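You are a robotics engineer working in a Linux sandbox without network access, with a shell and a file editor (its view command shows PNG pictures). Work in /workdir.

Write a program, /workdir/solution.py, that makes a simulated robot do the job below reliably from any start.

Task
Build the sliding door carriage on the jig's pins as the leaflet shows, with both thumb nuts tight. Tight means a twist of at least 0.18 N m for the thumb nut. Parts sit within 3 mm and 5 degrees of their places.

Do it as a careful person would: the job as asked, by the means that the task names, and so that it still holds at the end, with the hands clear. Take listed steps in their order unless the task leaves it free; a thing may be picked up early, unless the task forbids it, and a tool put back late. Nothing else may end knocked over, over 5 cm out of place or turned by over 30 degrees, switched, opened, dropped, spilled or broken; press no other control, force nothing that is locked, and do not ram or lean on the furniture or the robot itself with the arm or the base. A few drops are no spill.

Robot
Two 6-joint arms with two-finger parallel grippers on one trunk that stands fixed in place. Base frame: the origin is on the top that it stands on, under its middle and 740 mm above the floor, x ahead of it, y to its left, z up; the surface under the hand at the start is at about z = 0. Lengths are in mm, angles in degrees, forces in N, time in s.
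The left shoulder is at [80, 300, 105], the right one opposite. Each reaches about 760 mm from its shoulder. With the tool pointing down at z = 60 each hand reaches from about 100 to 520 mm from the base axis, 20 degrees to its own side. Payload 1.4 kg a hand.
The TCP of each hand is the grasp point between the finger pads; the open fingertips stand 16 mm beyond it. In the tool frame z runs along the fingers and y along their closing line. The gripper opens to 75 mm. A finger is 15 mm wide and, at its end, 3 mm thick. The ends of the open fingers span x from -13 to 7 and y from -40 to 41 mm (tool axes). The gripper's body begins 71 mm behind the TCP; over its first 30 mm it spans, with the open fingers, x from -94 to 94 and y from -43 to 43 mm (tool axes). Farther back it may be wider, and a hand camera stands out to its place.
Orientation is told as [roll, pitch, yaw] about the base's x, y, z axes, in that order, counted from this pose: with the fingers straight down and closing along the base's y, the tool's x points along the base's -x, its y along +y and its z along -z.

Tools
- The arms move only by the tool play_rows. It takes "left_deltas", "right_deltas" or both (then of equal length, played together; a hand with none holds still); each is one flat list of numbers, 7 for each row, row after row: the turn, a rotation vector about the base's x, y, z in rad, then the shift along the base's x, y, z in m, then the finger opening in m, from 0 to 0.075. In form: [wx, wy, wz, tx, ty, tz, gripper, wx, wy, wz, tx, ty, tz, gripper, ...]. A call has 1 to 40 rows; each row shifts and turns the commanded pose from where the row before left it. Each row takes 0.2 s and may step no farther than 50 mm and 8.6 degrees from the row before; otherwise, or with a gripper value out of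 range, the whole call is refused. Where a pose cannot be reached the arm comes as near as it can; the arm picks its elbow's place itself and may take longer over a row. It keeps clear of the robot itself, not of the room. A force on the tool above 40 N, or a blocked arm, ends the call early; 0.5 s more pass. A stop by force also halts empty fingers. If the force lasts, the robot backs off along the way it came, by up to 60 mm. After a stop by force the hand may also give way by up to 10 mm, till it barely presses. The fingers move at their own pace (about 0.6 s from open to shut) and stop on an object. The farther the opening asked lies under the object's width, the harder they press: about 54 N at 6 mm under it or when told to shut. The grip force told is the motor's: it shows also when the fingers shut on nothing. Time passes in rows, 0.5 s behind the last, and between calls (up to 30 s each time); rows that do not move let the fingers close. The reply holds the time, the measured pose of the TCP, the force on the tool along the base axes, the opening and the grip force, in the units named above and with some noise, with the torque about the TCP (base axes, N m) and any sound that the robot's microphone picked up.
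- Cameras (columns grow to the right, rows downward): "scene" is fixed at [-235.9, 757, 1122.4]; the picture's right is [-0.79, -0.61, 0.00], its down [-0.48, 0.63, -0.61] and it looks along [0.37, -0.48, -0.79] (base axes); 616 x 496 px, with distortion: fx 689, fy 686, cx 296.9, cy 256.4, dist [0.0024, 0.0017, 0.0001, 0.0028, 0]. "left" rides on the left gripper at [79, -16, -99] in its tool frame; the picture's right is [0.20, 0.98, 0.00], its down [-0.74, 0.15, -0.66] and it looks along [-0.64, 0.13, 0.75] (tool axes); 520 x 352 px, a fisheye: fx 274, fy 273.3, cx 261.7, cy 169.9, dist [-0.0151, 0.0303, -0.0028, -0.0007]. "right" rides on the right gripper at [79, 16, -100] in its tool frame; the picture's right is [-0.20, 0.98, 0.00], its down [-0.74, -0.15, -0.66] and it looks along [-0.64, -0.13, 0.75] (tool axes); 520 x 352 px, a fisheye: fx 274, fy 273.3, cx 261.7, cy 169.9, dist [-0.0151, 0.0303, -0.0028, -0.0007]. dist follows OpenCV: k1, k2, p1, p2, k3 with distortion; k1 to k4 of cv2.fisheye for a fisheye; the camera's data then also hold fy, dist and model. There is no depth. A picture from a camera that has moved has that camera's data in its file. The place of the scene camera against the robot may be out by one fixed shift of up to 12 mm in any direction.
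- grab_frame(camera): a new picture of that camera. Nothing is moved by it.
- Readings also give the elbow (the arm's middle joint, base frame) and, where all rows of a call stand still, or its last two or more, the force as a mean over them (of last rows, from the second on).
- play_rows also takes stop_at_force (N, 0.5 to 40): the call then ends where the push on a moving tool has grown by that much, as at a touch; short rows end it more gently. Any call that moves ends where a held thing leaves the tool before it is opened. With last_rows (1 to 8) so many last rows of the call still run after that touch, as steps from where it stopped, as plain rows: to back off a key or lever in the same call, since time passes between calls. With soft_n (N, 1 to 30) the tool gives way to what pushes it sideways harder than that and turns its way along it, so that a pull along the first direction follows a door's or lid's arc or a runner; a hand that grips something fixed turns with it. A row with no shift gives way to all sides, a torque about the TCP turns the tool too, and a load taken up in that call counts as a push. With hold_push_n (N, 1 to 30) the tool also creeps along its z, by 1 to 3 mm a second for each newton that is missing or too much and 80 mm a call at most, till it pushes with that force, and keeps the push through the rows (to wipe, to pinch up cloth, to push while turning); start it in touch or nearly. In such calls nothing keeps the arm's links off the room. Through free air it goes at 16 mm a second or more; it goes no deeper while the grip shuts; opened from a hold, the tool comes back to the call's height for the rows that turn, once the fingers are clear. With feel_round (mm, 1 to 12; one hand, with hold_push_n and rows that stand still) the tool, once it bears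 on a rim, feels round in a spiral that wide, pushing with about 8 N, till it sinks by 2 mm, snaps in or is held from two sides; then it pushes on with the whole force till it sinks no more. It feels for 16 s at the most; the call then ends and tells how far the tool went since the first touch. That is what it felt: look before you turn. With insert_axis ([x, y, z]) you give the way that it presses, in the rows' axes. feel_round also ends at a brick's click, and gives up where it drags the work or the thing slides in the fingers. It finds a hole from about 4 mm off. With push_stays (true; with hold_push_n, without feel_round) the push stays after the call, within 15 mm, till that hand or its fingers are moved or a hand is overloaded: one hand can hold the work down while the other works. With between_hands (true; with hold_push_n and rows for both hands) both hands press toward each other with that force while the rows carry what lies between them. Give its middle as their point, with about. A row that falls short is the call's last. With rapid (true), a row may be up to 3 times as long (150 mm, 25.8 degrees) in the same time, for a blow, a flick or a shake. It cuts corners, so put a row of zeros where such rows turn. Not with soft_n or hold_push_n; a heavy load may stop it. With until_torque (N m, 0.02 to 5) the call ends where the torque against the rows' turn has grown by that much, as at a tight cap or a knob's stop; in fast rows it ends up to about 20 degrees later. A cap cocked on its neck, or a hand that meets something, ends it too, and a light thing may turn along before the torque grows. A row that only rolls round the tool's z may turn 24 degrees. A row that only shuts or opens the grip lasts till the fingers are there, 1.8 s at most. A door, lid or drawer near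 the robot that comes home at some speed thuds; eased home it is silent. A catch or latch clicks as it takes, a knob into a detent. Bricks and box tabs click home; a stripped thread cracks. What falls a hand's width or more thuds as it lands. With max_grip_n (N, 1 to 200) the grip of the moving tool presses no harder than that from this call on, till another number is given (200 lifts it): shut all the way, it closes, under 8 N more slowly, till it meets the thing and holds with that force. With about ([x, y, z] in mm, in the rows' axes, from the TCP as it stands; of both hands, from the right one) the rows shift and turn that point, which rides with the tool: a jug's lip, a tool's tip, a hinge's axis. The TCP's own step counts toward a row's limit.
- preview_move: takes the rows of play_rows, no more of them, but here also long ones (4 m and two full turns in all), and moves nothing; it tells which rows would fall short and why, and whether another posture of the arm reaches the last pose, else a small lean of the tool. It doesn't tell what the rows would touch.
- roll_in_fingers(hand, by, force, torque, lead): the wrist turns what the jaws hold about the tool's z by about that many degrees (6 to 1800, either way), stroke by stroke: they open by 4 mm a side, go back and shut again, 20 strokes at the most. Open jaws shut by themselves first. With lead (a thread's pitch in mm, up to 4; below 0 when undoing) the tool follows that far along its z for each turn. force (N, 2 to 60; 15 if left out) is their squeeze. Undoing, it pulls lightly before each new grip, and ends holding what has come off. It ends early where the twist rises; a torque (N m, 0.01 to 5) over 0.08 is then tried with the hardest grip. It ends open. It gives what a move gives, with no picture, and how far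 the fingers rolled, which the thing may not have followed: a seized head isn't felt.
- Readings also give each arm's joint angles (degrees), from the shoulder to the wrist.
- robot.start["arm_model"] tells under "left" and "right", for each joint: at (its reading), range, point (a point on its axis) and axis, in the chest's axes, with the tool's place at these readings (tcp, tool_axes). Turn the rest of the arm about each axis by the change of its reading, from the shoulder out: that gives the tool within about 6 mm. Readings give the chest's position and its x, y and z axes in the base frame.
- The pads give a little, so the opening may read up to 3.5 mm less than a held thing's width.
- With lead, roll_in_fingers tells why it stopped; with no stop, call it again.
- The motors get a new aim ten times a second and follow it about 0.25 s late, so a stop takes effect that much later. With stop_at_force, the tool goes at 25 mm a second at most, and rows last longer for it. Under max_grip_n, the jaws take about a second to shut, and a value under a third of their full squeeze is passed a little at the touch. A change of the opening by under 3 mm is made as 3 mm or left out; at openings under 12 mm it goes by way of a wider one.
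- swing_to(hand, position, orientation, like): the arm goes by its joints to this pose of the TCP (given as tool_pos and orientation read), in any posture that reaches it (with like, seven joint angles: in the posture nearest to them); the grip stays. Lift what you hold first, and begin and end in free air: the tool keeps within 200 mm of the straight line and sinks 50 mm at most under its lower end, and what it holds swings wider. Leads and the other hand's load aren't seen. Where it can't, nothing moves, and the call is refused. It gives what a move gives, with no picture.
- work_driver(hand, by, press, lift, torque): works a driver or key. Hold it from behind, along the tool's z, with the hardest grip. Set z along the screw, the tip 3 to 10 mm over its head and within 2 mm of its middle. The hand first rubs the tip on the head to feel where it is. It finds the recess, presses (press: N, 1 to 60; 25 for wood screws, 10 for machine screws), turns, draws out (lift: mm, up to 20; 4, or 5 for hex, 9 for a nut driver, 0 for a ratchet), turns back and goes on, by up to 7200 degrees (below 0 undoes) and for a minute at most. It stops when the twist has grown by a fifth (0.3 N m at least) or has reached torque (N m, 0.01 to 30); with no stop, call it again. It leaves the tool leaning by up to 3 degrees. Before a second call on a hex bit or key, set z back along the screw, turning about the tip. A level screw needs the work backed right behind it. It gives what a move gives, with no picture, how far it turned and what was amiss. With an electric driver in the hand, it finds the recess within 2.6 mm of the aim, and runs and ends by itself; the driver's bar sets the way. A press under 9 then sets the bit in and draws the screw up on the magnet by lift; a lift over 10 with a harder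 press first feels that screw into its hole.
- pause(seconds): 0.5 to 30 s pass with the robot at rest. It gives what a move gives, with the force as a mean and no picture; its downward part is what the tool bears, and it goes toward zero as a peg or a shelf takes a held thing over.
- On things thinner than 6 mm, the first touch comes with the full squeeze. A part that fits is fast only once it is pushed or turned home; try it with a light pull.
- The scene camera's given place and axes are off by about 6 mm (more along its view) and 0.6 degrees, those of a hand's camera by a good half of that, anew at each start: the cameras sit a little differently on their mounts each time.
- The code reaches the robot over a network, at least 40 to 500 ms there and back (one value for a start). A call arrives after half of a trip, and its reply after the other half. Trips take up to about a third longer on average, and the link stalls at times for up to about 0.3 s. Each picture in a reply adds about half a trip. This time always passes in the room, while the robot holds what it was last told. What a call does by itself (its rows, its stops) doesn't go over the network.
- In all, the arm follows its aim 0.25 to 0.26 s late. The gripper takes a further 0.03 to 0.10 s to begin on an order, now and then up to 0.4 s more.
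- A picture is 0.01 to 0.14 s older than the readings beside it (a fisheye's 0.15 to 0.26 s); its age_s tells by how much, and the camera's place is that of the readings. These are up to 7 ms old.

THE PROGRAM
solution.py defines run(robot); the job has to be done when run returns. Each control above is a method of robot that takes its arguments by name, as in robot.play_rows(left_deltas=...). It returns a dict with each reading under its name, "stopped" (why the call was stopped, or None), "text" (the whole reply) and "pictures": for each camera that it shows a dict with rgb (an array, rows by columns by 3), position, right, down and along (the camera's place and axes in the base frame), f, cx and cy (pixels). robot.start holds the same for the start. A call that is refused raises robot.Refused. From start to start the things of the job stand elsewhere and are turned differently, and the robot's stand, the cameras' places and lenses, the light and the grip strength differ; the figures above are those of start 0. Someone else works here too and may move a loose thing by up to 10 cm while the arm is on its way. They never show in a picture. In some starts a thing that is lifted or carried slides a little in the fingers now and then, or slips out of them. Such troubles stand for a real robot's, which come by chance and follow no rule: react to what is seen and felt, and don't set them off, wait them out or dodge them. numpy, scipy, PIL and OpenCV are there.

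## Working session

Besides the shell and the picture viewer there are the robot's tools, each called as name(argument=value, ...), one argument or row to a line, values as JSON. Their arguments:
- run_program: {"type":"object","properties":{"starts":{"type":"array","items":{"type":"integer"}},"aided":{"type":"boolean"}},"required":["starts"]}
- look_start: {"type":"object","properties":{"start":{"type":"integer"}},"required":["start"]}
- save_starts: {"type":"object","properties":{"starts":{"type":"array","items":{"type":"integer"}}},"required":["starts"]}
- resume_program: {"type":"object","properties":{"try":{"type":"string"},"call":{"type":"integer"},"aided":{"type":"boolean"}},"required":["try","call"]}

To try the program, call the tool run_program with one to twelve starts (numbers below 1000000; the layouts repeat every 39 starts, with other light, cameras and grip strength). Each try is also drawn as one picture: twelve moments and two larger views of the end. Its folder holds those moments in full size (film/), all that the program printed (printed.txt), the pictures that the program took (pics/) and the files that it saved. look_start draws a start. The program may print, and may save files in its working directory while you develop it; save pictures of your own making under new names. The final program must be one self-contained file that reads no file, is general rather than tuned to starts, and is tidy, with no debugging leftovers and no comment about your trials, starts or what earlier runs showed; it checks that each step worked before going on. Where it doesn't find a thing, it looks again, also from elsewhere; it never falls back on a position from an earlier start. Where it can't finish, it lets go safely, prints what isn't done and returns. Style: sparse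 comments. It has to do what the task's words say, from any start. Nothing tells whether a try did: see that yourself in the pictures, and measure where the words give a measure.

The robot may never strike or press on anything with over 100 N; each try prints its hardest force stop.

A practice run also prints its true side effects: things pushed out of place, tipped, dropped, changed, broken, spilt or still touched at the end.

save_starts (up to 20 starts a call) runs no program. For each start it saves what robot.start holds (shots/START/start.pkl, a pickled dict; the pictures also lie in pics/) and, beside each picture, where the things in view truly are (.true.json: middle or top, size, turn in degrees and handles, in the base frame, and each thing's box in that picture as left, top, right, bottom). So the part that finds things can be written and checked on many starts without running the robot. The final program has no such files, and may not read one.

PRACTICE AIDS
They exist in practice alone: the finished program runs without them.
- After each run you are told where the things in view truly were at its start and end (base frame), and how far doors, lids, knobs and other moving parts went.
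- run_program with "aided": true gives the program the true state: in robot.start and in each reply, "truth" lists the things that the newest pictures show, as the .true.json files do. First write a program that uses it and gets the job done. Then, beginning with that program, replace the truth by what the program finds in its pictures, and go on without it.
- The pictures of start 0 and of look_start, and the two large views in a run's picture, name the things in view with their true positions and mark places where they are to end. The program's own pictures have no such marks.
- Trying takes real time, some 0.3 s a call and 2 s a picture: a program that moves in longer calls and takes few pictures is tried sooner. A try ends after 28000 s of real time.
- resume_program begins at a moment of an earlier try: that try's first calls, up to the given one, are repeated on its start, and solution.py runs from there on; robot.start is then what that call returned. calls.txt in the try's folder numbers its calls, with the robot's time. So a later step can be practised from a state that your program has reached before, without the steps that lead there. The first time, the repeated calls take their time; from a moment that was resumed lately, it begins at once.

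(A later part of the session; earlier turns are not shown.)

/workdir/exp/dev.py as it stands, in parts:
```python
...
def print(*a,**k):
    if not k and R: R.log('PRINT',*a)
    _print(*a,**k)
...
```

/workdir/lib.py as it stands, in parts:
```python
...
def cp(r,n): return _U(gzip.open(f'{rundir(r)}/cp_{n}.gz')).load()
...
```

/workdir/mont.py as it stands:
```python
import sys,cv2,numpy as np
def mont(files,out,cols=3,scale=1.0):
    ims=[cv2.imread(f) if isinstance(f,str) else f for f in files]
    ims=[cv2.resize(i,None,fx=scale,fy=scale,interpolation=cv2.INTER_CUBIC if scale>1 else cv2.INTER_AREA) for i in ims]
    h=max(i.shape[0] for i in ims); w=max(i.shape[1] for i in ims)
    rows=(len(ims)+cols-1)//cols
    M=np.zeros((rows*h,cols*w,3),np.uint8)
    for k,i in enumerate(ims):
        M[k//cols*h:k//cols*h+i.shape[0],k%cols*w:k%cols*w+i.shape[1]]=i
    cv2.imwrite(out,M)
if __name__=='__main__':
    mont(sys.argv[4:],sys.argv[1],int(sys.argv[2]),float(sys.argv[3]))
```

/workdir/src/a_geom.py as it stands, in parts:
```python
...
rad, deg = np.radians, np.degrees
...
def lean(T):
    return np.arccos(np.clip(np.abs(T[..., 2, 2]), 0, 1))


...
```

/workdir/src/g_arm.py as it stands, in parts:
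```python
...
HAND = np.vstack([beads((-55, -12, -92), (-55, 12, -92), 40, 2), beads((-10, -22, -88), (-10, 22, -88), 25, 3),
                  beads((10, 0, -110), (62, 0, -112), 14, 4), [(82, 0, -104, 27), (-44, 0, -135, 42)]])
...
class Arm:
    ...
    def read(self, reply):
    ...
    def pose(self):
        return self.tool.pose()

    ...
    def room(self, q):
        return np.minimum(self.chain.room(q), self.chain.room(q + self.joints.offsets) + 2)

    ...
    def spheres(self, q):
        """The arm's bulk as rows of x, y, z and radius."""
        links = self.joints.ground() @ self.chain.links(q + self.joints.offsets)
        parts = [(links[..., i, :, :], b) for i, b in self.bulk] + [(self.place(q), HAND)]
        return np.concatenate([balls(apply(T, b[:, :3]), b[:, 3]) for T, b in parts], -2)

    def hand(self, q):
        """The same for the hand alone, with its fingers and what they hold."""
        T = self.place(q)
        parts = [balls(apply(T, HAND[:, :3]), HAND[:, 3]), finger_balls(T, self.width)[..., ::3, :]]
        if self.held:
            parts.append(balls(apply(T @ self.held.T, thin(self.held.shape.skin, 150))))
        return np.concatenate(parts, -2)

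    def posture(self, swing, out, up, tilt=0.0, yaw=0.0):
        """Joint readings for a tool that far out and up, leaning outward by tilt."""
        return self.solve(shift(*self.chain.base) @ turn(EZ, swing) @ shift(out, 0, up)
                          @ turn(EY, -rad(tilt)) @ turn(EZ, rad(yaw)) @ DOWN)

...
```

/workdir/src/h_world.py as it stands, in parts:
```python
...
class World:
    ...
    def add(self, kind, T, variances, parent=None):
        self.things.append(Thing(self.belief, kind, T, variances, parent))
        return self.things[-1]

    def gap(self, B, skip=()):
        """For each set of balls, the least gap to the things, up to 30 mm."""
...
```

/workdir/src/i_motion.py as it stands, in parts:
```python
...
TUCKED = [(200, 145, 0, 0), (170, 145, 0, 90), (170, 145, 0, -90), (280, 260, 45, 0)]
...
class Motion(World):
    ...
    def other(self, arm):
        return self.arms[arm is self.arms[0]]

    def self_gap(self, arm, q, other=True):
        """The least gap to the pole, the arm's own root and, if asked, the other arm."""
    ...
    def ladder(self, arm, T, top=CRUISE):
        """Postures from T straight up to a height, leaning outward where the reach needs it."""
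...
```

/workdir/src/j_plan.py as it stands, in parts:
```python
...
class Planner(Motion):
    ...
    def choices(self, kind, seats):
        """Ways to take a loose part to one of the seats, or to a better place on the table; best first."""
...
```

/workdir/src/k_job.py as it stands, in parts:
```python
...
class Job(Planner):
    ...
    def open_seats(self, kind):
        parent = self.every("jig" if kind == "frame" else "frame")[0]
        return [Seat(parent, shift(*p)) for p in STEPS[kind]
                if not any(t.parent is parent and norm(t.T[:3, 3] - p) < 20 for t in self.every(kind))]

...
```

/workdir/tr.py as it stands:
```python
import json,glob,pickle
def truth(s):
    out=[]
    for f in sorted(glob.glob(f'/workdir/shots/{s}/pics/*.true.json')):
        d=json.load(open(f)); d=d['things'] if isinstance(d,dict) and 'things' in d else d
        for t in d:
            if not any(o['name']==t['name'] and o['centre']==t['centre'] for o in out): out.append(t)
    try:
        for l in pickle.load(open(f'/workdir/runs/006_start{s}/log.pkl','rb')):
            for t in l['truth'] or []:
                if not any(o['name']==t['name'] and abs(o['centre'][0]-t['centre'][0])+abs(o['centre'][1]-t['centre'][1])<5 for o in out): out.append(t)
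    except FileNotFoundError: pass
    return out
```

```bash
cd /workdir && cat src/e_*.py src/f_*.py; cat exp/dev.py; cat lib.py; cat t29.py; cat lg.sh
```

```text
# ---------------------------------------------------------------- estimation

class Belief:
    """Kalman filter over the errors of all links; each link keeps its own mean."""

    def __init__(self):
        self.links, self.P = [], np.zeros((0, 0))

    def add(self, link):
        self.links.append(link)
        self.P = np.pad(self.P, (0, 6))
        return slice(len(self.P) - 6, len(self.P))

    def fade(self, slot, keep, variances):
        self.P[slot] *= keep
        self.P[:, slot] *= keep
        self.P[slot, slot] += np.diag(variances) if np.ndim(variances) == 1 else variances

    def relate(self, frame, link):
        """The link's pose in another's frame or the room's, with its Jacobian and covariance."""
        T = link.pose()
        J = adjoint(inv(T)) @ (link.jacobian() - (frame.jacobian() if frame else 0))
        return inv(frame.pose()) @ T if frame else T, J, J @ self.P @ J.T

    def update(self, J, S, change, information=None):
        """Takes up a fitted change of a pose whose prior covariance was S."""
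        G = self.P @ J.T
        for link, step in zip(self.links, (G @ np.linalg.solve(S, change)).reshape(-1, 6)):
            link.correct(step)
        if information is not None:
            self.P -= G @ np.linalg.solve(np.eye(6) + information @ S, information) @ G.T
            self.P = (self.P + self.P.T) / 2


class Link:
    """An uncertain pose that rides on its parent, or stands in the room."""

    def __init__(self, belief, parent, T, variances):
        self.belief, self.slot = belief, belief.add(self)
        self.reset(parent, T, variances)

    def reset(self, parent, T, variances):
        self.parent, self.T = parent, T
        self.belief.fade(self.slot, 0, variances)

    def loosen(self, variances):
        self.belief.fade(self.slot, 1, variances)

    def pose(self):
        return self.parent.pose() @ self.T if self.parent else self.T

    def motions(self):
        return adjoint(self.pose())

    def jacobian(self):
        J = self.parent.jacobian() if self.parent else np.zeros((6, len(self.belief.P)))
        J[:, self.slot] += self.motions()
        return J

    def correct(self, step):
        self.T = self.T @ nudge(step)


class Joints(Link):
    """The tool's pose by the joints, whose readings are off by fixed amounts."""

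    def __init__(self, belief, stand, chain):
        super().__init__(belief, stand, None, rad([0.6, 1.0, 0.8, 2.5, 2.0, 3.2]) ** 2)
        self.chain, self.read, self.offsets = chain, chain.zero, np.zeros(6)

    def ground(self):
        return self.parent.pose() @ shift(*-self.chain.base)

    def pose(self):
        return self.ground() @ self.chain.tool(self.read + self.offsets)

    def motions(self):
        return adjoint(self.ground()) @ self.chain.jacobian(self.read + self.offsets)

    def correct(self, step):
        self.offsets = self.offsets + step


class Thing(Link):
    def __init__(self, belief, kind, T, variances, parent=None):
        super().__init__(belief, parent, T, variances)
        self.kind, self.shape = kind, SHAPES[kind]
        self.doubts, self.failures, self.sure, self.fallen = 0, [], False, False


def root(S):
    w, V = np.linalg.eigh(S)
    return V * np.sqrt(np.maximum(w, 0))


class Sight:
    """Fits a shape to a picture. Poses are in the camera's frame."""

    FLOOR = np.diag(spread(0.08, 0.05, 0.08, 0.12))

    def __init__(self, picture, shape, others=()):
        self.picture, self.shape, self.others = picture, shape, others

    def unobstructed(self, T, P):
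        ok = self.picture.clear(self.picture.project(apply(T, P)))
        for shape, To in self.others:
            ok[ok] = ~shape.hides(apply(inv(To) @ T, P[ok]), inv(To)[:3, 3])
        return ok

    def share(self, T):
        """How much of the shape's top is in view."""
        return self.unobstructed(T, np.vstack(list(self.shape.patches.values()))).mean()

    def size(self, T):
        return self.shape.radius * self.picture.f[0] / norm(apply(T, self.shape.centre))

    def edges(self, T):
        E = self.shape.outline(inv(T)[:3, 3])
        E = E[self.unobstructed(T, E[:, 0] + 0.15 * E[:, 2])]
        rays = unit(E[:, 0] - inv(T)[:3, 3])
        return E[norm(np.cross(rays, E[:, 1]), axis=1) > 0.35, :2]

    def doubt(self, T, S):
        """By how many pixels the shape may be out."""
        J = self.picture.sensitivity(T, self.shape.skin[::1 + len(self.shape.skin) // 30])
        return np.sqrt(np.median(np.einsum("nia,ab,nib->n", J, S, J)))

    def search(self, T, S):
        """A rough fit from far off: ever closer rounds of random trials."""
        picture, L = self.picture, root(S)
        doubt, z = self.doubt(T, S), rng.standard_normal((1500, 6)) * 1.3
        best = z[0] = np.zeros(6)
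        for blur in [b for b in (6, 4, 2.5, 2.5, 1.5, 1.2) if b < max(doubt / 2, 1.6)]:
            Tb = T @ nudge(L @ best)
            E = self.edges(Tb)
            if len(E) < 12:
                break
            P, tangents = np.swapaxes(E[::1 + len(E) // 130], 0, 1)
            _, n, weight = picture.trace(Tb, P, tangents)
            poses = T @ nudge(z @ L.T)
            score = picture.lookup(picture.ridges(blur), picture.project(apply(poses, P)),
                                   0.1, (direction(n),)) @ weight / weight.sum()
            order = np.argsort(0.006 * (z * z).sum(1) - score - 0.7 * self.colouring(poses, Tb))
            best, J = z[order[0]], picture.sensitivity(Tb, P).reshape(-1, 6) @ L
            step = root(np.linalg.inv(4 * np.eye(6) + J.T @ J / len(P) / (0.45 * blur) ** 2))
            z = z[order[(60 * rng.random(600) ** 2).astype(int)]] + rng.standard_normal((600, 6)) @ step.T
            z[0] = best
        return T @ nudge(L @ best)

    def colouring(self, poses, T):
        """How well the poses put the shape's colours on the picture's, from 0 to 1."""
        total, count = 0, 1
        for name, P in self.shape.patches.items():
            P = P[self.unobstructed(T, P)] if name in COLOURS else []
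            if len(P):
                uv = self.picture.project(apply(poses, P[::1 + len(P) // 60]))
                total += len(P) * self.picture.lookup(self.picture.colour(name), uv, 0.3).mean(-1)
                count += len(P)
        return total / count

    def refine(self, T0, S, T, reach):
        """Pulls the shape's edges onto the picture's; gives pose, information and support."""
        picture, information, support = self.picture, np.zeros((6, 6)), 0.0
        reaches = [r for r in (5, 3.5, 2.5) if r <= reach] + [2, 1.5, 1.5]
        for i, r in enumerate(reaches):
            if i % 3 == 0:
                P, tangents = np.swapaxes(self.edges(T), 0, 1)
                if len(P) < 12:
                    return T, np.zeros((6, 6)), 0.0
                uv, n, scale = picture.trace(T, P, tangents)
                low, high = self._windows(uv, n)
                length = np.minimum(scale * self.shape.step, 8) * ramp(np.minimum(-low, high), 0.3, 1.5)
            uv, n, _ = picture.trace(T, P, tangents)
            offset, contrast = picture.find_edges(uv, n, r, low, high)
            J = np.einsum("ni,nia->na", n, picture.sensitivity(T, P))
            off, step = twist(inv(T0) @ T), np.zeros(6)
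            for _ in range(3):
                w = length / 4 * ramp(contrast, 2, 14) / (1 + ((offset - J @ step) / (0.3 * r)) ** 2)
                information = J.T @ (J * w[:, None])
                step = np.linalg.solve(S @ information + np.eye(6), S @ J.T @ (w * offset) - off)
            T = T @ nudge(step)
            hits = ramp(contrast, 2, 6) * ramp(np.abs(offset - J @ step), 1.0, 0.6)
            support = hits @ length / (length.sum() + 10)
        return T, information, support

    @staticmethod
    def _windows(uv, n):
        """Each edge point may look half way to the next edge that runs beside it."""
        near = cKDTree(uv).query(uv, min(30, len(uv)))[1]
        d = uv[near] - uv[:, None]
        s = (d * n[:, None]).sum(2)
        t = np.abs(d[..., 0] * n[:, None, 1] - d[..., 1] * n[:, None, 0])
        rival = (t < 4) & (np.abs((n[near] * n[:, None]).sum(2)) > 0.8) & (np.abs(s) > 0.3 + 0.3 * t)
        return np.where(rival & (s < 0), s, -99).max(1) / 2, np.where(rival & (s > 0), s, 99).min(1) / 2

    def fit(self, T0, S):
        doubt = self.doubt(T0, S)
        fits = [self.refine(T0, S, T0, 2 * doubt)] if doubt < 5 else []
        if not fits or fits[0][2] < 0.6 and doubt > 1:
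            fits.append(self.refine(T0, S, self.search(T0, S), 2 * doubt))
        return max(fits, key=lambda f: f[2])


# ---------------------------------------------------------------- the hand's own shape

# Points of a finger in the tool's frame, y counted outward from the pad.
FINGER_EDGES = np.array([
    [(5.38, 2.79, 16.61), (5.65, 7.51, -11.03)], [(5.65, 7.51, -11.03), (5.48, 24.42, -51.18)],
    [(-6.88, -0.14, 15.11), (-52.32, 2.48, -35.8)], [(5.0, 0.16, 16.06), (5.38, 2.79, 16.61)],
    [(5.0, 0.16, 16.06), (-6.88, -0.14, 15.11)]])
FINGER_HULLS = [
    np.array([(5, 0, 16), (5.4, 2.8, 16.6), (-7, 0, 15), (-7, 2.8, 15),
              (5.6, 7.5, -11), (5.6, 0, -11), (-30, 1, -11), (-30, 5, -11)]),
    np.array([(5.6, 7.5, -11), (5.6, 0, -11), (-30, 1, -11), (-30, 5, -11), (5.5, 24.4, -51),
              (5.5, 25, -68), (5.5, 0, -68), (-75, 3, -62), (-65, 20, -68)])]


FINGER = np.array([(x, y, z) for z in np.r_[span(16, -11, 5), span(-21, -68, 12)]
                   for x in span(5.5, 0.89 * z - 21, 5 if z > -12 else 12)
                   for y in (0, np.interp(z, (-51, -11, 16), (24, 7.5, 3)))])


def fingers(P, opening):
    return [(P + np.multiply.outer(opening, [EY / 2])) * (1, side, 1) for side in BOTH]


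def hide_fingers(picture, mount, opening):
    for hull in FINGER_HULLS:
        for P in fingers((hull[:, None] + hull).reshape(-1, 3) / 2, opening):
            picture.cover(apply(inv(mount), P), 2)
    picture.cover(apply(inv(mount), grid([-60, 8], span(-46, 46, 16), [-68, -110])), 3)


def calibrate_mount(picture, mount, opening):
    """Finds the camera's true place on the hand from the outline of the fingers."""
    counts = (10, 12, 20, 2, 2)
    P = np.vstack([np.linspace(a, b, k + 2)[1:-1] for (a, b), k in zip(FINGER_EDGES, counts)])
    tangents = np.repeat(unit(FINGER_EDGES[:, 1] - FINGER_EDGES[:, 0]), counts, 0)
    P, tangents = np.vstack(fingers(P, opening)), np.vstack(fingers(tangents, 0))
    T0 = inv(mount)
    A = adjoint(mount)
    S = A @ np.diag(spread(0.25, 0.25, 4, 4)) @ A.T
    _, n, _ = picture.trace(T0, P, tangents)
    trials = pose(t=grid(*[span(-12, 12, 1.0)] * 3)) @ T0
    T = trials[piecewise(lambda T: picture.lookup(picture.ridges(1.5), picture.project(apply(T, P)),
                                                  0, (direction(n),)).sum(1), trials).argmax()]
    for reach in (3, 2, 2, 1.5, 1.5):
        uv, n, _ = picture.trace(T, P, tangents)
        offset, contrast = picture.find_edges(uv, n, reach)
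        J = np.einsum("ni,nia->na", n, picture.sensitivity(T, P))
        w = 4 * ramp(contrast, 5, 30) / (1 + (3 * offset / reach) ** 2)
        T = T @ nudge(np.linalg.solve(S @ J.T @ (J * w[:, None]) + np.eye(6),
                                      S @ J.T @ (w * offset) - twist(inv(T0) @ T)))
    return inv(T)




# ======== development wrapper
import pickle,sys,types,time,os,traceback,io
np.set_printoptions(linewidth=200,suppress=True,precision=2)
_m=types.ModuleType('sol'); sys.modules['sol']=_m
for _k,_v in list(globals().items()):
    if isinstance(_v,type) and _v.__module__==Trouble.__dict__.get('_om',Belief.__dict__.get('_om',__name__)) or _k in('Seat','Choice'): setattr(_m,_k,_v)
for _k,_v in vars(_m).items():
    if isinstance(_v,type): _v.__module__='sol'
KIND={'carriage frame':'frame','axle bush':'bush','grooved door wheel':'wheel','anti-jump block':'block','end buffer':'buffer','track wiper':'wiper','cover bar':'bar','thumb nut':'nut','leaflet':'leaflet'}
class Proxy:
    def __init__(s,r): s.r=r; s.start=r.start; s.Refused=r.Refused; s.n=0; s.t=r.start['time']; s.f=open('log.txt','w'); s.npic=0; s.truth=r.start.get('truth'); s.last=r.start
    def log(s,*a): print('%4d %5.0f %4.0f'%(s.n,s.t,time.process_time()),*a,file=s.f,flush=True)
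    def __getattr__(s,k):
        f=getattr(s.r,k)
        def g(**kw):
            r=f(**kw); s.n+=1; s.t=r.get('time',s.t); s.truth=r.get('truth',s.truth); s.npic+=k=='grab_frame'
            if 'time' in r: s.last=r
            if s.t>LIMIT[0]: raise RuntimeError('time limit')
            if r['stopped'] or 'short' in r['text'] or 'out of reach' in r['text']: s.log('   STOP',k,r['stopped'],[l[:200] for l in r['text'].split('\n') if 'reach' in l or 'short' in l])
            snd=[l for l in r['text'].split('\n') if 'sound' in l or 'heard' in l]
            if snd: s.log('   SOUND',snd)
            return r
        return g
R=None; LIMIT=[2300]
def _draw(w,p,s=1.5):
    a=p.rgb[...,::-1].copy(); a[p.hidden>0]=a[p.hidden>0]*.8+[40,0,30]
    a=cv2.resize(a.clip(0,255).astype(np.uint8),None,fx=s,fy=s,interpolation=cv2.INTER_CUBIC)
    for t in w.things:
        T=inv(p.camera.pose())@t.pose(); E=w.sight(p,t.shape,T,t).edges(T)
        for u,v in p.project(apply(T,E[:,0])): cv2.circle(a,(int(((u+.5)*s-.5)*8),int(((v+.5)*s-.5)*8)),5,(0,255,0) if w.seen.get(t) else (0,0,255),-1,cv2.LINE_AA,3)
    return cv2.rotate(a,cv2.ROTATE_180) if p.fisheye else a
def _wrap(C,name,after=None,before=None):
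    f=getattr(C,name)
    def g(s,*a,**k):
        if before: before(s,*a,**k)
        r=f(s,*a,**k)
        if after: after(s,r,*a,**k)
        return r
    setattr(C,name,g)
def _look(w,p,arm=None,data=None):
    R.log('look',arm.name[0] if arm else 's',' '.join('%s:%.2f'%(t.kind[:3],v) for t,v in w.seen.items() if v is not None),'held %s'%(np.r_[deg(difference(arm.held.T0,arm.held.T)[:3]),difference(arm.held.T0,arm.held.T)[3:]]) if arm and arm.held and hasattr(arm.held,'T0') else '')
    cv2.imwrite('L%04d.jpg'%R.n,_draw(w,p))
_wrap(World,'look',_look)
import gzip
class _P(pickle.Pickler):
    def persistent_id(s,o):
        if isinstance(o,Shape): return [k for k,v in SHAPES.items() if v is o][0]
        if isinstance(o,Proxy): return 'R'
class _U(pickle.Unpickler):
    def persistent_load(s,k): return R if k=='R' else SHAPES[k]
def dump(o,f):
    with gzip.open(f,'wb',1) as g: _P(g).dump(o)
def _prep(w,data,arm=None):
    for a in w.arms: a.lens._ridges={}; a.lens.rgb=a.lens.light=None
    dump((w,arm,{k:v for k,v in data.items() if k!='rgb'}),'W%04d.gz'%R.n)
_wrap(World,'prepare',before=_prep)
_wrap(World,'plant',lambda w,r,k,p,T:R.log('  plant',k,[t.pose()[:3,3].round() for t in w.every(k)][-1],'%.0f'%deg(heading(w.every(k)[-1].pose())),'' if w.every(k)[-1].sure else '?'))
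_wrap(World,'forget',before=lambda w,t:R.log('  forget',t.kind,t.pose()[:3,3].round(),t.doubts))
_wrap(Planner,'choices',lambda w,r,k,seats:R.log('plan',k,*(['%.2f'%r[0].cost,r[0].arm.name,r[0].thing.pose()[:3,3].round(1),'tilt %.0f w%.0f/%.0f'%(deg(lean(r[0].grasp)),r[0].width,r[0].opening),'seat' if r[0].seat.parent else 'RELAY',r[0].seat.T[:3,3].round()] if r else ['none'])))
_wrap(World,'plant_fallen',lambda w,r,k,p,T:R.log('  FALLEN',k,w.things[-1].pose()[:3,3].round(),'up',w.things[-1].pose()[:3,2],w.seen[w.things[-1]]))
_wrap(World,'any_way',lambda w,r,p,k,pl,*a:R.log('  any',k,pl[:3,3].round(),'%.2f'%r[0],'up',(p.camera.pose()@r[1])[:3,2]))
def _t0(w,arm):
    if not hasattr(arm.held,'T0') or arm.held.T0_for is not arm.held.parent: arm.held.T0=arm.held.T.copy(); arm.held.T0_for=arm.held.parent
_wrap(Job,'check_load',before=_t0)
def _grip(a,r,o):
    R.log('  grip %.1f -> %.1f'%(o,a.width),a.force,R.last[a.name+'_grasp_force'])
    if a.held: a.held.T0_for=None
_wrap(Arm,'grip',_grip)
TARGET=[None]; LAST=[None]
def _play(a,r,poses,**k):
    if TARGET[0] and a.held: R.log('    at',difference(TARGET[0](0),a.pose())[3:],'lag',difference(a.aim,a.reading)[3:],'F',a.force,'w',a.width,len(poses))
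_wrap(Arm,'play',_play)
_wrap(Job,'insert',before=lambda w,arm,t,m:(R.log('insert',arm.held.kind,m),TARGET.__setitem__(0,t)))
_wrap(Job,'free',before=lambda w,a:TARGET.__setitem__(0,None))
_wrap(Job,'press_home',lambda w,r,*a:(TARGET.__setitem__(0,None),R.log('homed %.1f'%r)),lambda w,arm,t:(R.log('home'),TARGET.__setitem__(0,t)))
_wrap(Arm,'descend',lambda a,r,T,tol:R.log('  descended',deg(difference(T,a.pose())[:3]),difference(T,a.pose())[3:]))
_wrap(Job,'put',lambda w,r,a,s:R.log('PUT',LAST[0].kind,LAST[0].T[:3,3],'tilt %.1f yaw %.1f'%(deg(lean(LAST[0].T)),deg(heading(LAST[0].T)))),lambda w,a,s:LAST.__setitem__(0,a.held))
def checkpoint(w,tag):
    dump(w,'cp_%d.gz'%R.n); R.log('CHECKPOINT',tag)
_wrap(Job,'tighten',lambda w,r,n:R.log('TIGHT',[t.T[:3,3] for t in w.every('nut')]),lambda w,k:checkpoint(w,'tighten'))
_wrap(Planner,'strokes',lambda w,r,n:R.log('strokes',r[0].name,len(r[1])*7,'tilt %.0f'%deg(lean(r[1][0]))))
_wrap(Arm,'move',lambda a,r,p:a.torque[2]>.15 and a.opening==20 and not a.held and R.log('   torque',a.torque,a.force))
def _fs(w,r,p,t):
    d=difference(B4[0],t.T)
    if norm(d)>1e-6: R.log('  SLID',t.kind,deg(d[:3]),d[3:])
B4=[None]
_wrap(World,'follow_slide',_fs,lambda w,p,t:B4.__setitem__(0,t.T.copy()))
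_print=print
def print(*a,**k):
    if not k and R: R.log('PRINT',*a)
    _print(*a,**k)
_wrap(Job,'step',before=lambda w,k:checkpoint(w,k))
RESUME=None
_run=run
def run(robot):
    global R
    R=Proxy(robot)
    try:
        if RESUME:
            w=_U(gzip.open(RESUME[0])).load(); R.n=int(RESUME[0].split('_')[-1][:-3]); RESUME[1](w)
        else: _run(R)
    except Exception:
        R.log(traceback.format_exc()); print(traceback.format_exc()[-600:])
    R.log('END pics',R.npic)
import glob,pickle,sys,time
exec(''.join(open(f).read() for f in sorted(glob.glob('/workdir/src/[a-y]_*.py'))))
from mont import mont
from tr import truth
np.set_printoptions(linewidth=200,suppress=True,precision=2)
def start(s): return pickle.load(open(f'/workdir/shots/{s}/start.pkl','rb'))
class Fake:
    def __init__(s,k): s.start=start(k)
KIND={'carriage frame':'frame','axle bush':'bush','grooved door wheel':'wheel','anti-jump block':'block','end buffer':'buffer','track wiper':'wiper','cover bar':'bar','thumb nut':'nut','leaflet':'leaflet'}
OFF=dict(frame=(0,12),block=(0,-9),buffer=(8.5,0),wiper=(-6.5,0),leaflet=(0,96))
def tpose(t):
    o=OFF.get(KIND[t['name']],(0,0)); return flat(t['centre'][0],t['centre'][1],rad(t['yaw']))@shift(-o[0],-o[1])
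def draw(w,p,s=1.5,things=None):
    a=p.rgb[...,::-1].copy(); a[p.hidden>0]=a[p.hidden>0]*.7+[60,0,40]
    a=cv2.resize(a.clip(0,255).astype(np.uint8),None,fx=s,fy=s,interpolation=cv2.INTER_CUBIC)
    for t in things or w.things:
        T=inv(p.camera.pose())@t.pose(); E=w.sight(p,t.shape,T,t).edges(T)
        for u,v in p.project(apply(T,E[:,0])): cv2.circle(a,(int(((u+.5)*s-.5)*8),int(((v+.5)*s-.5)*8)),5,(0,255,0),-1,cv2.LINE_AA,3)
    return cv2.rotate(a,cv2.ROTATE_180) if p.fisheye else a
def label(a,t): cv2.putText(a,str(t),(5,25),0,.8,(0,0,255),2); return a
import gzip,json,os
from PIL import Image
class _U(pickle.Unpickler):
    def persistent_load(s,k): return None if k=='R' else SHAPES[k]
    def find_class(s,m,n): return globals()[n] if m=='sol' else super().find_class(m,n)
def rundir(r): return glob.glob(f'/workdir/runs/{r}')[0]
def cp(r,n): return _U(gzip.open(f'{rundir(r)}/cp_{n}.gz')).load()
def load(r,n):
    d=rundir(r); w,arm,data=_U(gzip.open(f'{d}/W{n:04d}.gz')).load()
    c=[f for f in sorted(glob.glob(f'{d}/pics/*_{arm.name if arm else "scene"}.json')) if 'true' not in f and np.allclose(json.load(open(f))['position'],data['position'],atol=.06)]
    if not arm: c=[c[sum(_U(gzip.open(f)).load()[1] is None for f in sorted(glob.glob(f'{d}/W*.gz')) if f<f'{d}/W{n:04d}.gz')]]
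    data['rgb']=np.array(Image.open(c[-1][:-4]+'png').convert('RGB'))
    return w,arm,data
from lib import *
def why(w,thing,arms=None):
    G,widths,costs=grasps(thing.kind); T=(thing.pose()@symmetries(thing.kind)[:,None]@G); widths=np.broadcast_to(widths,T.shape[:2]).ravel(); tl=np.broadcast_to(deg(lean(G)),T.shape[:2]).ravel(); T=T.reshape(-1,4,4)
    for arm in w.arms:
        st=arm.strain(T,12); c,o=w.rate(arm,T,widths,12); q=arm.solve(T)
        print(arm.name,'r %.0f'%arm.bearing(thing.pose()[:3,3])[1],'reach',np.isfinite(st).sum(),'ok',np.isfinite(c).sum(),'bestroom %.1f'%arm.room(q).max())
        for i in thin(np.flatnonzero(np.isfinite(st)),10):
            sp=arm.spheres(q[i])[3:]
            print('  ',i,'tilt %.0f cost %.1f'%(tl[i],c[i]),'fing',np.array([w.gap(finger_balls(shift(z=3)@T[i],widths[i]+2*g)) for g in FINGER_GAPS[:,0]]),'tips',np.array([w.gap(finger_balls(T[i],widths[i]+2*g)) for g in FINGER_GAPS[:,0]]),'bulk %.0f %.0f %.0f'%(w.gap(sp),lowest(sp),w.self_gap(arm,q[i:i+1],False)[0]))
if __name__=='__main__':
    w=cp(sys.argv[1],int(sys.argv[2]))
    for t in w.things:
        if t.parent is None: print(t.kind,t.pose()[:3,3].round(),round(deg(heading(t.pose()))),end='; ')
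    print()
    for t in w.loose(sys.argv[3]): why(w,t)
#!/bin/bash
# lg.sh run from to [pattern to drop]
awk -v a=$2 -v b=$3 '$1+0>=a && $1+0<=b' runs/$1/log.txt | grep -v -E "${4:-^$}" | sed -E 's/ +/ /g; s/^ ?([0-9]+) [0-9]+ [0-9]+/\1/; s/ (res|lea):[0-9.]+//g' | cut -c1-${5:-170}
```

```bash
cd /workdir && export OMP_NUM_THREADS=1 OPENBLAS_NUM_THREADS=1; ls runs/020_start27/cp_*; grep -n -E "plan|PRINT|CHECK" runs/020_start27/log.txt | tail -22 | cut -c1-170; grep -E "PRINT" runs/020_start25/log.txt | cut -c1-170; ls runs/020_start13/cp_*; grep -E "plan|PRINT" runs/020_start13/log.txt | head -5 | cut -c1-170
```

```text
runs/020_start27/cp_165.gz
runs/020_start27/cp_241.gz
runs/020_start27/cp_275.gz
runs/020_start27/cp_38.gz
runs/020_start27/cp_83.gz
204: 241   422   30 plan block 0.88 left [284.7  25.4   0. ] tilt 8 w54/64 seat [0. 0. 8.]
206: 246   437   31 plan block 0.72 left [284.7  25.4   0. ] tilt 8 w54/64 seat [0. 0. 8.]
231: 275   481   32 CHECKPOINT wiper
232: 275   481   33 plan wiper 3.08 right [153.2 292.    0. ] tilt 35 w34/50 RELAY [150. -96.   0.]
233: 277   490   33 PRINT Mishap while fitting the wiper: no clear way for the right arm
234: 277   490   33 plan wiper 4.50 right [153.2 292.    0. ] tilt 35 w34/50 RELAY [150. -96.   0.]
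235: 277   490   34 PRINT Mishap while fitting the wiper: no clear way for the right arm
236: 277   490   34 plan wiper 5.90 right [153.2 292.    0. ] tilt 35 w34/50 RELAY [150.  69.   0.]
237: 277   490   34 PRINT Mishap while fitting the wiper: no clear way for the right arm
238: 277   490   35 plan wiper 6.09 left [153.2 292.    0. ] tilt 24 w40/56 seat [-77.   0.   8.]
239: 279   494   35 PRINT Mishap while fitting the wiper: no clear way for the left arm
240: 279   494   35 plan wiper 7.31 right [153.2 292.    0. ] tilt 35 w34/50 RELAY [150.  69.   0.]
241: 281   497   36 PRINT Mishap while fitting the wiper: no clear way for the right arm
249: 295   521   38   plant nut [470. 492.  -0.] 0 
270: 351   652   45 plan wiper none
271: 351   652   45 PRINT Mishap while fitting the wiper: it is not found within reach
274: 357   671   46   plant wiper [155. 293.  -0.] -122 
277: 358   671   47 plan wiper 3.07 right [155.1 293.4  -0. ] tilt 35 w34/50 RELAY [176.  41.   0.]
278: 358   671   47 PRINT Mishap while fitting the wiper: no clear way for the right arm
279: 358   671   47 plan wiper 4.49 right [155.1 293.4  -0. ] tilt 35 w34/50 RELAY [176. -69.   0.]
280: 358   671   48 PRINT Mishap while fitting the wiper: no clear way for the right arm
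281: 358   671   48 PRINT Stopped (too many mishaps). Not done: fitting the wiper, fitting the buffer, fitting the bar, fitting the nut, tightening the nuts.
 331   557   81 PRINT Mishap while fitting the wiper: no clear way for the left arm
 333   566   84 PRINT Mishap while fitting the wiper: no clear way for the right arm
runs/020_start13/cp_35.gz
   0     0    4   plant leaflet [586.  93.   0.] -100 
   0     0    5   plant bar [ 229. -115.   -0.] -121 
   0     0    5   plant block [ 362. -193.   -0.] 80 
   0     0    6   plant buffer [ 525. -212.   -0.] -48 ?
   0     0    6   plant wheel [ 606. -207.   -0.] 0 ?
```

```bash
cd /workdir && export OMP_NUM_THREADS=1 OPENBLAS_NUM_THREADS=1; cat > t34.py <<'E'
from lib import *
class FR:
    def preview_move(s,**k): return {'text':''}
w=cp('020_start27',275)
for a in w.arms: a.robot=FR(); print(a.name,deg(a.joints.read),a.pose()[:3,3],a.chain.base, a in w.parked)
cs=w.choices('wiper',w.open_seats('wiper'))
for c in cs[:8]:
    arm=c.arm; o=w.other(arm); T=c.thing.pose()@c.grasp
    q=w.ladder(arm,T)
    print('%.2f'%c.cost,arm.name,'tilt %.0f'%deg(lean(c.grasp)),deg(q[0]),'own',w.self_gap(arm,q,False))
    if arm.name=='left': continue
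    for swing in (130,100,70,40,10,-20):
        for tuck in TUCKED[:2]:
            o.joints.read=o.posture(o.side*rad(swing),*tuck)
            print('   ',swing,tuck,'room %.0f'%o.room(o.joints.read),w.self_gap(arm,q), 'things %.0f'%w.gap(o.spheres(o.joints.read)[3:]), 'self %.0f'%w.self_gap(o,o.joints.read[None],False)[0])
    break
E
python3 t34.py; ./lg.sh 020_start25 325 335 'at |look' 
```

```text
left [ 39.97  23.52  84.55  65.72  84.53 -48.85] [355.41  75.61  81.92] [ 59.9 300.1   0. ] False
right [-73.81  -7.33 105.45  74.38  89.7   -1.5 ] [ 129.62 -489.1   144.79] [  59.9 -299.9    0. ] True
3.08 right tilt 35 [ 85.53  56.08  45.01  39.26 103.54  26.6 ] own [52.45 51.9  50.37 45.99 57.27 53.11]
    130 (200, 145, 0, 0) room 9 [-40.11 -39.59 -34.63 -32.23 -26.92 -28.66] things 30 self 42
    130 (170, 145, 0, 90) room 3 [-51.07 -58.38 -62.85 -64.86 -65.23 -69.74] things 30 self 61
    100 (200, 145, 0, 0) room 9 [-43.02 -41.69 -37.76 -33.18 -30.07 -29.53] things 30 self 41
    100 (170, 145, 0, 90) room 5 [-51.32 -58.61 -63.05 -71.56 -72.44 -80.76] things 30 self 59
    70 (200, 145, 0, 0) room 9 [-47.46 -46.34 -46.01 -40.45 -37.03 -35.73] things 30 self 40
    70 (170, 145, 0, 90) room 5 [-45.29 -48.67 -52.48 -53.3  -54.5  -60.9 ] things 30 self 58
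    40 (200, 145, 0, 0) room 9 [-55.86 -56.33 -55.92 -48.8  -46.86 -43.27] things 30 self 40
    40 (170, 145, 0, 90) room 5 [-51.28 -51.63 -51.22 -45.1  -42.14 -38.65] things 30 self 57
    10 (200, 145, 0, 0) room 9 [-64.38 -65.25 -65.37 -58.97 -56.97 -51.32] things 30 self 40
    10 (170, 145, 0, 90) room 5 [-60.91 -61.57 -61.32 -54.17 -52.46 -47.56] things 30 self 58
    -20 (200, 145, 0, 0) room 9 [-65.18 -66.13 -67.73 -67.8  -62.95 -55.88] things 30 self 41
    -20 (170, 145, 0, 90) room 5 [-66.22 -67.26 -68.18 -64.27 -61.16 -54.58] things 30 self 59
331 plant wiper [-166. 39. 0.] -130 
331 PRINT Mishap while fitting the wiper: no clear way for the left arm
331 plan wiper 1.92 right [-165.5 38.6 0. ] tilt 12 w34/50 RELAY [ 281. -151. 0.]
333 PRINT Mishap while fitting the wiper: no clear way for the right arm
```

```bash
cd /workdir && export OMP_NUM_THREADS=1 OPENBLAS_NUM_THREADS=1; cat > t34.py <<'E'
from lib import *
class FR:
    def preview_move(s,**k): return {'text':''}
w=cp('020_start27',275)
for a in w.arms: a.robot=FR()
print(deg(w.arms[0].chain.limits).T, w.arms[0].chain.points)
cs=w.choices('wiper',w.open_seats('wiper'))
seen=set()
for c in cs:
    key=(c.arm.name,tuple(c.grasp.round(2).ravel()))
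    if key in seen: continue
    seen.add(key)
    arm=c.arm; o=w.other(arm); T=c.thing.pose()@c.grasp
    q=w.ladder(arm,T)
    print('%.2f'%c.cost,arm.name,'tilt %.0f w%.0f'%(deg(lean(c.grasp)),c.width),deg(q[0]),'own',w.self_gap(arm,q,False))
    if arm.name=='left': continue
    for swing in (140,100,70):
        for tuck in TUCKED[:1]+[(400,145,0,0)]:
            o.joints.read=o.posture(o.side*rad(swing),*tuck)
            A=np.concatenate([arm.spheres(q)[:,3:-len(HAND)],arm.hand(q)],1)[0]; B=o.spheres(o.joints.read)
            D=cdist(A[:,:3],B[:,:3])-A[:,3:]-B[:,3]; i,j=np.unravel_index(D.argmin(),D.shape)
            print('   ',swing,tuck,w.self_gap(arm,q).round(),A[i].round(),j,B[j].round())
E
python3 t34.py; python3 -c "
from mont import mont
" ; ls runs/020_start27/ | head -30; ls runs/020_start27/film
```

```text
[[-148.  -88.    2.  -88.    2. -118.]
 [ 173.  118.  175.   88.  178.  118.]] [[ 59.9 300.1  64.2]
 [ 79.9 299.9 105.1]
 [191.9 299.1 344.2]
 [444.1 297.2 350.5]
 [482.6 296.9 276. ]
 [442.6 297.  241.2]]
3.08 right tilt 35 w34 [ 85.53  56.08  45.01  39.26 103.54  26.6 ] own [52.45 51.9  50.37 45.99 57.27 53.11]
    140 (200, 145, 0, 0) [-40. -39. -34. -32. -27. -29.] [ 96. 288.  47.   0.] 0 [ 64. 302.  27.  55.]
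    140 (400, 145, 0, 0) [-40. -39. -34. -29. -27. -22.] [ 96. 288.  47.   0.] 0 [ 64. 302.  27.  55.]
    100 (200, 145, 0, 0) [-43. -42. -38. -33. -30. -30.] [ 92. 296.  78.   0.] 1 [ 61. 312.  65.  55.]
    100 (400, 145, 0, 0) [-43. -42. -38. -33. -30. -26.] [ 92. 296.  78.   0.] 1 [ 61. 312.  65.  55.]
    70 (200, 145, 0, 0) [-47. -46. -46. -40. -37. -36.] [ 92. 296.  78.   0.] 1 [ 67. 311.  65.  55.]
    70 (400, 145, 0, 0) [-47. -46. -46. -40. -37. -34.] [ 92. 296.  78.   0.] 1 [ 67. 311.  65.  55.]
3.18 right tilt 35 w34 [ 85.71  54.84  47.09  38.45 103.63  26.75] own [54.04 53.66 52.32 49.58 59.75 56.42]
    140 (200, 145, 0, 0) [-40. -39. -34. -31. -26. -27.] [ 94. 285.  48.   0.] 0 [ 64. 302.  27.  55.]
    140 (400, 145, 0, 0) [-40. -39. -34. -29. -26. -21.] [ 94. 285.  48.   0.] 0 [ 64. 302.  27.  55.]
    100 (200, 145, 0, 0) [-43. -41. -37. -32. -30. -29.] [ 90. 293.  79.   0.] 1 [ 61. 312.  65.  55.]
    100 (400, 145, 0, 0) [-43. -41. -37. -32. -28. -26.] [ 90. 293.  79.   0.] 1 [ 61. 312.  65.  55.]
    70 (200, 145, 0, 0) [-47. -45. -45. -40. -36. -35.] [ 90. 293.  79.   0.] 1 [ 67. 311.  65.  55.]
    70 (400, 145, 0, 0) [-47. -45. -45. -40. -36. -32.] [ 90. 293.  79.   0.] 1 [ 67. 311.  65.  55.]
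3.31 right tilt 40 w34 [ 86.32  49.87  58.64  27.28 106.01  25.96] own [62.48 63.3  63.62 63.32 62.24 59.97]
    140 (200, 145, 0, 0) [-42. -39. -36. -29. -29. -28.] [ 94. 286.  44.   0.] 0 [ 64. 302.  27.  55.]
    140 (400, 145, 0, 0) [-42. -39. -36. -29. -28. -23.] [ 94. 286.  44.   0.] 0 [ 64. 302.  27.  55.]
    100 (200, 145, 0, 0) [-44. -41. -37. -33. -32. -31.] [ 89. 291.  76.   0.] 1 [ 61. 312.  65.  55.]
    100 (400, 145, 0, 0) [-44. -41. -37. -33. -31. -27.] [ 89. 291.  76.   0.] 1 [ 61. 312.  65.  55.]
    70 (200, 145, 0, 0) [-48. -45. -45. -41. -37. -37.] [ 89. 291.  76.   0.] 1 [ 67. 311.  65.  55.]
    70 (400, 145, 0, 0) [-48. -45. -45. -41. -37. -34.] [ 89. 291.  76.   0.] 1 [ 67. 311.  65.  55.]
3.51 right tilt 40 w34 [ 86.5   48.92  60.12  26.79 106.12  26.12] own [63.71 64.65 65.08 64.88 63.9  62.35]
    140 (200, 145, 0, 0) [-41. -39. -35. -28. -29. -28.] [ 92. 283.  45.   0.] 0 [ 64. 302.  27.  55.]
    140 (400, 145, 0, 0) [-41. -39. -35. -28. -27. -23.] [ 92. 283.  45.   0.] 0 [ 64. 302.  27.  55.]
    100 (200, 145, 0, 0) [-43. -40. -36. -32. -32. -31.] [ 87. 288.  77.   0.] 1 [ 61. 312.  65.  55.]
    100 (400, 145, 0, 0) [-43. -40. -36. -32. -29. -26.] [ 87. 288.  77.   0.] 1 [ 61. 312.  65.  55.]
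    70 (200, 145, 0, 0) [-47. -45. -45. -41. -36. -35.] [ 87. 288.  77.   0.] 1 [ 67. 311.  65.  55.]
    70 (400, 145, 0, 0) [-47. -45. -45. -41. -35. -33.] [ 87. 288.  77.   0.] 1 [ 67. 311.  65.  55.]
4.31 right tilt 45 w34 [ 87.11  45.57  68.93  16.64 108.48  25.08] own [69.3  71.24 72.75 73.72 74.08 73.79]
    140 (200, 145, 0, 0) [-43. -39. -36. -30. -29. -29.] [ 93. 283.  41.   0.] 0 [ 64. 302.  27.  55.]
    140 (400, 145, 0, 0) [-43. -39. -36. -30. -28. -24.] [ 93. 283.  41.   0.] 0 [ 64. 302.  27.  55.]
    100 (200, 145, 0, 0) [-44. -40. -37. -33. -32. -31.] [ 86. 286.  73.   0.] 1 [ 61. 312.  65.  55.]
    100 (400, 145, 0, 0) [-44. -40. -37. -33. -30. -27.] [ 86. 286.  73.   0.] 1 [ 61. 312.  65.  55.]
    70 (200, 145, 0, 0) [-48. -46. -45. -42. -36. -36.] [ 86. 286.  73.   0.] 1 [ 67. 311.  65.  55.]
    70 (400, 145, 0, 0) [-47. -46. -45. -42. -36. -34.] [ 86. 286.  73.   0.] 1 [ 67. 311.  65.  55.]
4.41 right tilt 45 w34 [ 87.3   44.74  70.16  16.3  108.6   25.23] own [70.09 72.17 74.12 75.51 75.96 75.79]
    140 (200, 145, 0, 0) [-42. -38. -35. -30. -29. -29.] [ 91. 280.  42.   0.] 0 [ 64. 302.  27.  55.]
    140 (400, 145, 0, 0) [-42. -38. -35. -30. -27. -24.] [ 91. 280.  42.   0.] 0 [ 64. 302.  27.  55.]
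    100 (200, 145, 0, 0) [-43. -39. -36. -33. -32. -32.] [ 84. 283.  74.   0.] 1 [ 61. 312.  65.  55.]
    100 (400, 145, 0, 0) [-43. -39. -36. -33. -28. -26.] [ 84. 283.  74.   0.] 1 [ 61. 312.  65.  55.]
    70 (200, 145, 0, 0) [-47. -46. -44. -41. -36. -37.] [ 96. 303.  97.   0.] 2 [ 69. 321. 102.  55.]
    70 (400, 145, 0, 0) [-47. -46. -44. -41. -35. -33.] [ 96. 303.  97.   0.] 2 [ 69. 321. 102.  55.]
6.14 left tilt 24 w40 [-31.75  -3.36 141.18  61.95  81.55  25.7 ] own [ 4.13  7.23  5.29  2.39  3.03 -1.33 -1.55]
6.31 right tilt 40 w40 [ 85.42  55.03  49.86  30.67 105.48  25.21] own [54.79 55.04 54.57 53.14 50.22 59.96 59.61]
    140 (200, 145, 0, 0) [-42. -38. -35. -32. -33. -27. -28.] [ 85. 285.  68.   0.] 1 [ 55. 308.  65.  55.]
    140 (400, 145, 0, 0) [-42. -38. -36. -31. -28. -23. -23.] [ 85. 285.  68.   0.] 1 [ 55. 308.  65.  55.]
    100 (200, 145, 0, 0) [-44. -43. -40. -35. -35. -30. -29.] [ 85. 285.  68.   0.] 1 [ 61. 312.  65.  55.]
    100 (400, 145, 0, 0) [-44. -43. -40. -35. -35. -30. -29.] [ 85. 285.  68.   0.] 1 [ 61. 312.  65.  55.]
    70 (200, 145, 0, 0) [-48. -48. -48. -44. -44. -38. -37.] [ 85. 285.  68.   0.] 1 [ 67. 311.  65.  55.]
    70 (400, 145, 0, 0) [-48. -48. -48. -44. -44. -38. -37.] [ 85. 285.  68.   0.] 1 [ 67. 311.  65.  55.]
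7.65 right tilt 45 w40 [ 86.17  49.84  62.    19.05 107.85  24.32] own [63.07 64.37 65.26 65.66 65.44 64.45 64.31]
    140 (200, 145, 0, 0) [-44. -39. -37. -31. -29. -28. -28.] [ 94. 294.  46.   0.] 0 [ 64. 302.  27.  55.]
    140 (400, 145, 0, 0) [-44. -39. -37. -31. -29. -25. -25.] [ 94. 294.  46.   0.] 0 [ 64. 302.  27.  55.]
    100 (200, 145, 0, 0) [-44. -43. -41. -36. -35. -31. -31.] [ 95. 301.  70.   0.] 1 [ 61. 312.  65.  55.]
    100 (400, 145, 0, 0) [-44. -43. -41. -36. -35. -31. -31.] [ 95. 301.  70.   0.] 1 [ 61. 312.  65.  55.]
    70 (200, 145, 0, 0) [-49. -48. -48. -45. -43. -39. -38.] [ 95. 301.  70.   0.] 1 [ 67. 311.  65.  55.]
    70 (400, 145, 0, 0) [-49. -48. -48. -45. -43. -39. -38.] [ 95. 301.  70.   0.] 1 [ 67. 311.  65.  55.]
L0000.jpg
L0007.jpg
L0010.jpg
L0012.jpg
L0014.jpg
L0019.jpg
L0021.jpg
L0023.jpg
L0024.jpg
L0026.jpg
L0028.jpg
L0030.jpg
L0033.jpg
L0034.jpg
L0036.jpg
L0038.jpg
L0043.jpg
L0045.jpg
L0055.jpg
L0058.jpg
L0063.jpg
L0083.jpg
L0086.jpg
L0089.jpg
L0095.jpg
L0098.jpg
L0101.jpg
L0125.jpg
L0127.jpg
L0129.jpg
00_0s.png
01_40s.png
02_68s.png
03_104s.png
04_152s.png
05_213s.png
06_266s.png
07_372s.png
08_498s.png
09_606s.png
10_654s.png
11_687s.png
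```

View /workdir/runs/020_start27/L0000.jpg

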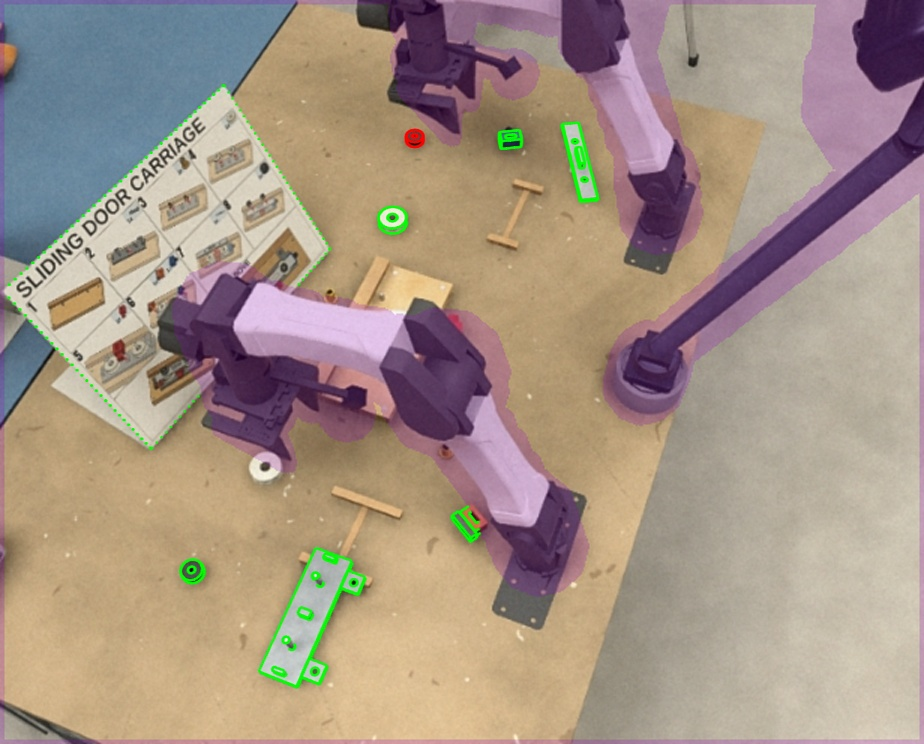

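```bash
cd /workdir && ./lg.sh 020_start37 350 420 'zzz' 150 | head -60; sed -n 350,362p runs/020_start37/calls.txt | cut -c1-200
```

```text
350 grip 37.4 -> 37.4 [0.5 0.1 0.2] 0.0
352 look l jig:0.87 bar:0.82 blo:0.86 wip:0.84 buf:0.84 nut:0.74 nut:0.75 
352 PUT nut [43.07 0.74 38.28] tilt 0.2 yaw 120.0
352 plan nut 10.27 right [583.8 -2.1 -0.1] tilt 29 w28/44 RELAY [150. -69. 0.]
357 look r nut:0.56 
357 plan nut 13.14 right [587.1 -0.1 -0.1] tilt 35 w28/44 RELAY [228. 123. 0.]
359 look r nut:0.00 
359 forget nut [587. -0. -0.] 1
360 look s jig:0.87 bar:0.67 blo:0.67 wip:0.76 whe:0.00 nut:0.54 
362 plant nut [589. -2. 0.] -0 
362 look r jig:0.85 fra:0.91 buf:0.87 nut:0.82 
362 plan nut 13.06 right [588.8 -1.9 0. ] tilt 35 w28/44 RELAY [176. 41. 0.]
364 look r nut:0.00 
364 forget nut [589. -2. 0.] 1
365 plant nut [586. 2. 0.] 0 ?
365 look s jig:0.88 bar:0.67 blo:0.66 wip:0.75 whe:0.00 nut:0.54 nut:0.63 
367 forget nut [586. 2. 0.] 1
367 look r jig:0.34 buf:0.00 nut:0.00 
369 look r 
372 look r 
375 look r 
377 look r 
378 plant nut [586. 2. 0.] -0 ?
378 look s jig:0.86 bar:0.68 blo:0.67 wip:0.78 whe:0.00 nut:0.55 nut:0.63 
380 forget nut [586. 2. 0.] 1
380 look r nut:0.00 
382 look r 
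384 look r jig:0.44 fra:0.00 bar:0.00 blo:0.00 buf:0.00 whe:0.00 
386 look r 
388 look r jig:0.81 fra:0.87 bar:0.66 blo:0.84 wip:0.00 buf:0.61 whe:0.76 whe:0.49 nut:0.74 
389 plant nut [586. 3. 0.] 0 ?
389 look s jig:0.86 bar:0.68 blo:0.68 wip:0.78 whe:0.00 nut:0.61 nut:0.63 
391 forget nut [586. 3. 0.] 1
391 look r nut:0.00 
393 plant nut [586. 1. -0.] -0 
393 look r jig:0.90 bar:0.78 blo:0.76 buf:0.75 whe:0.81 nut:0.83 nut:0.87 
393 plan nut 13.11 right [586.2 1.3 -0. ] tilt 35 w28/44 RELAY [202. 123. 0.]
395 look r nut:0.00 
395 forget nut [586. 1. -0.] 1
396 plant nut [586. 3. 0.] -0 ?
396 look s jig:0.88 bar:0.67 blo:0.67 wip:0.79 whe:0.00 nut:0.59 nut:0.63 
398 forget nut [586. 3. 0.] 1
398 look r jig:0.35 fra:0.00 buf:0.00 nut:0.00 
400 plant nut [586. 1. 0.] -0 
400 look r jig:0.90 bar:0.74 blo:0.80 buf:0.78 whe:0.76 nut:0.83 nut:0.85 
400 plan nut 13.11 right [585.8 1.4 0. ] tilt 35 w28/44 RELAY [176. 41. 0.]
402 look r nut:0.00 
402 forget nut [586. 1. 0.] 1
403 plant nut [586. 3. 0.] -0 ?
403 look s jig:0.87 bar:0.68 blo:0.67 wip:0.80 whe:0.00 nut:0.61 nut:0.64 
405 forget nut [586. 3. 0.] 1
405 look r jig:0.36 fra:0.50 buf:0.00 nut:0.00 
407 plant nut [580. -7. -0.] -0 
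407 look r jig:0.45 bar:0.38 blo:0.00 buf:0.00 whe:0.00 nut:0.00 nut:0.80 
407 plan nut 13.10 right [579.6 -6.5 -0. ] tilt 35 w28/44 RELAY [176. 41. 0.]
409 look r nut:0.00 
409 forget nut [580. -7. -0.] 1
410 plant nut [585. 3. 0.] 0 ?
410 look s jig:0.87 bar:0.68 blo:0.67 wip:0.77 whe:0.00 nut:0.59 nut:0.63 
412 look r jig:0.74 fra:0.77 buf:0.90 nut:0.84 
350 478.0 s play_rows
351 479.4 s play_rows
352 479.6 s grab_frame
353 480.4 s preview_move
354 484.5 s play_rows
355 484.7 s preview_move
356 492.3 s play_rows
357 492.4 s grab_frame
358 494.5 s play_rows
359 494.7 s grab_frame
360 495.2 s grab_frame
361 498.8 s play_rows
362 499.0 s grab_frame
```

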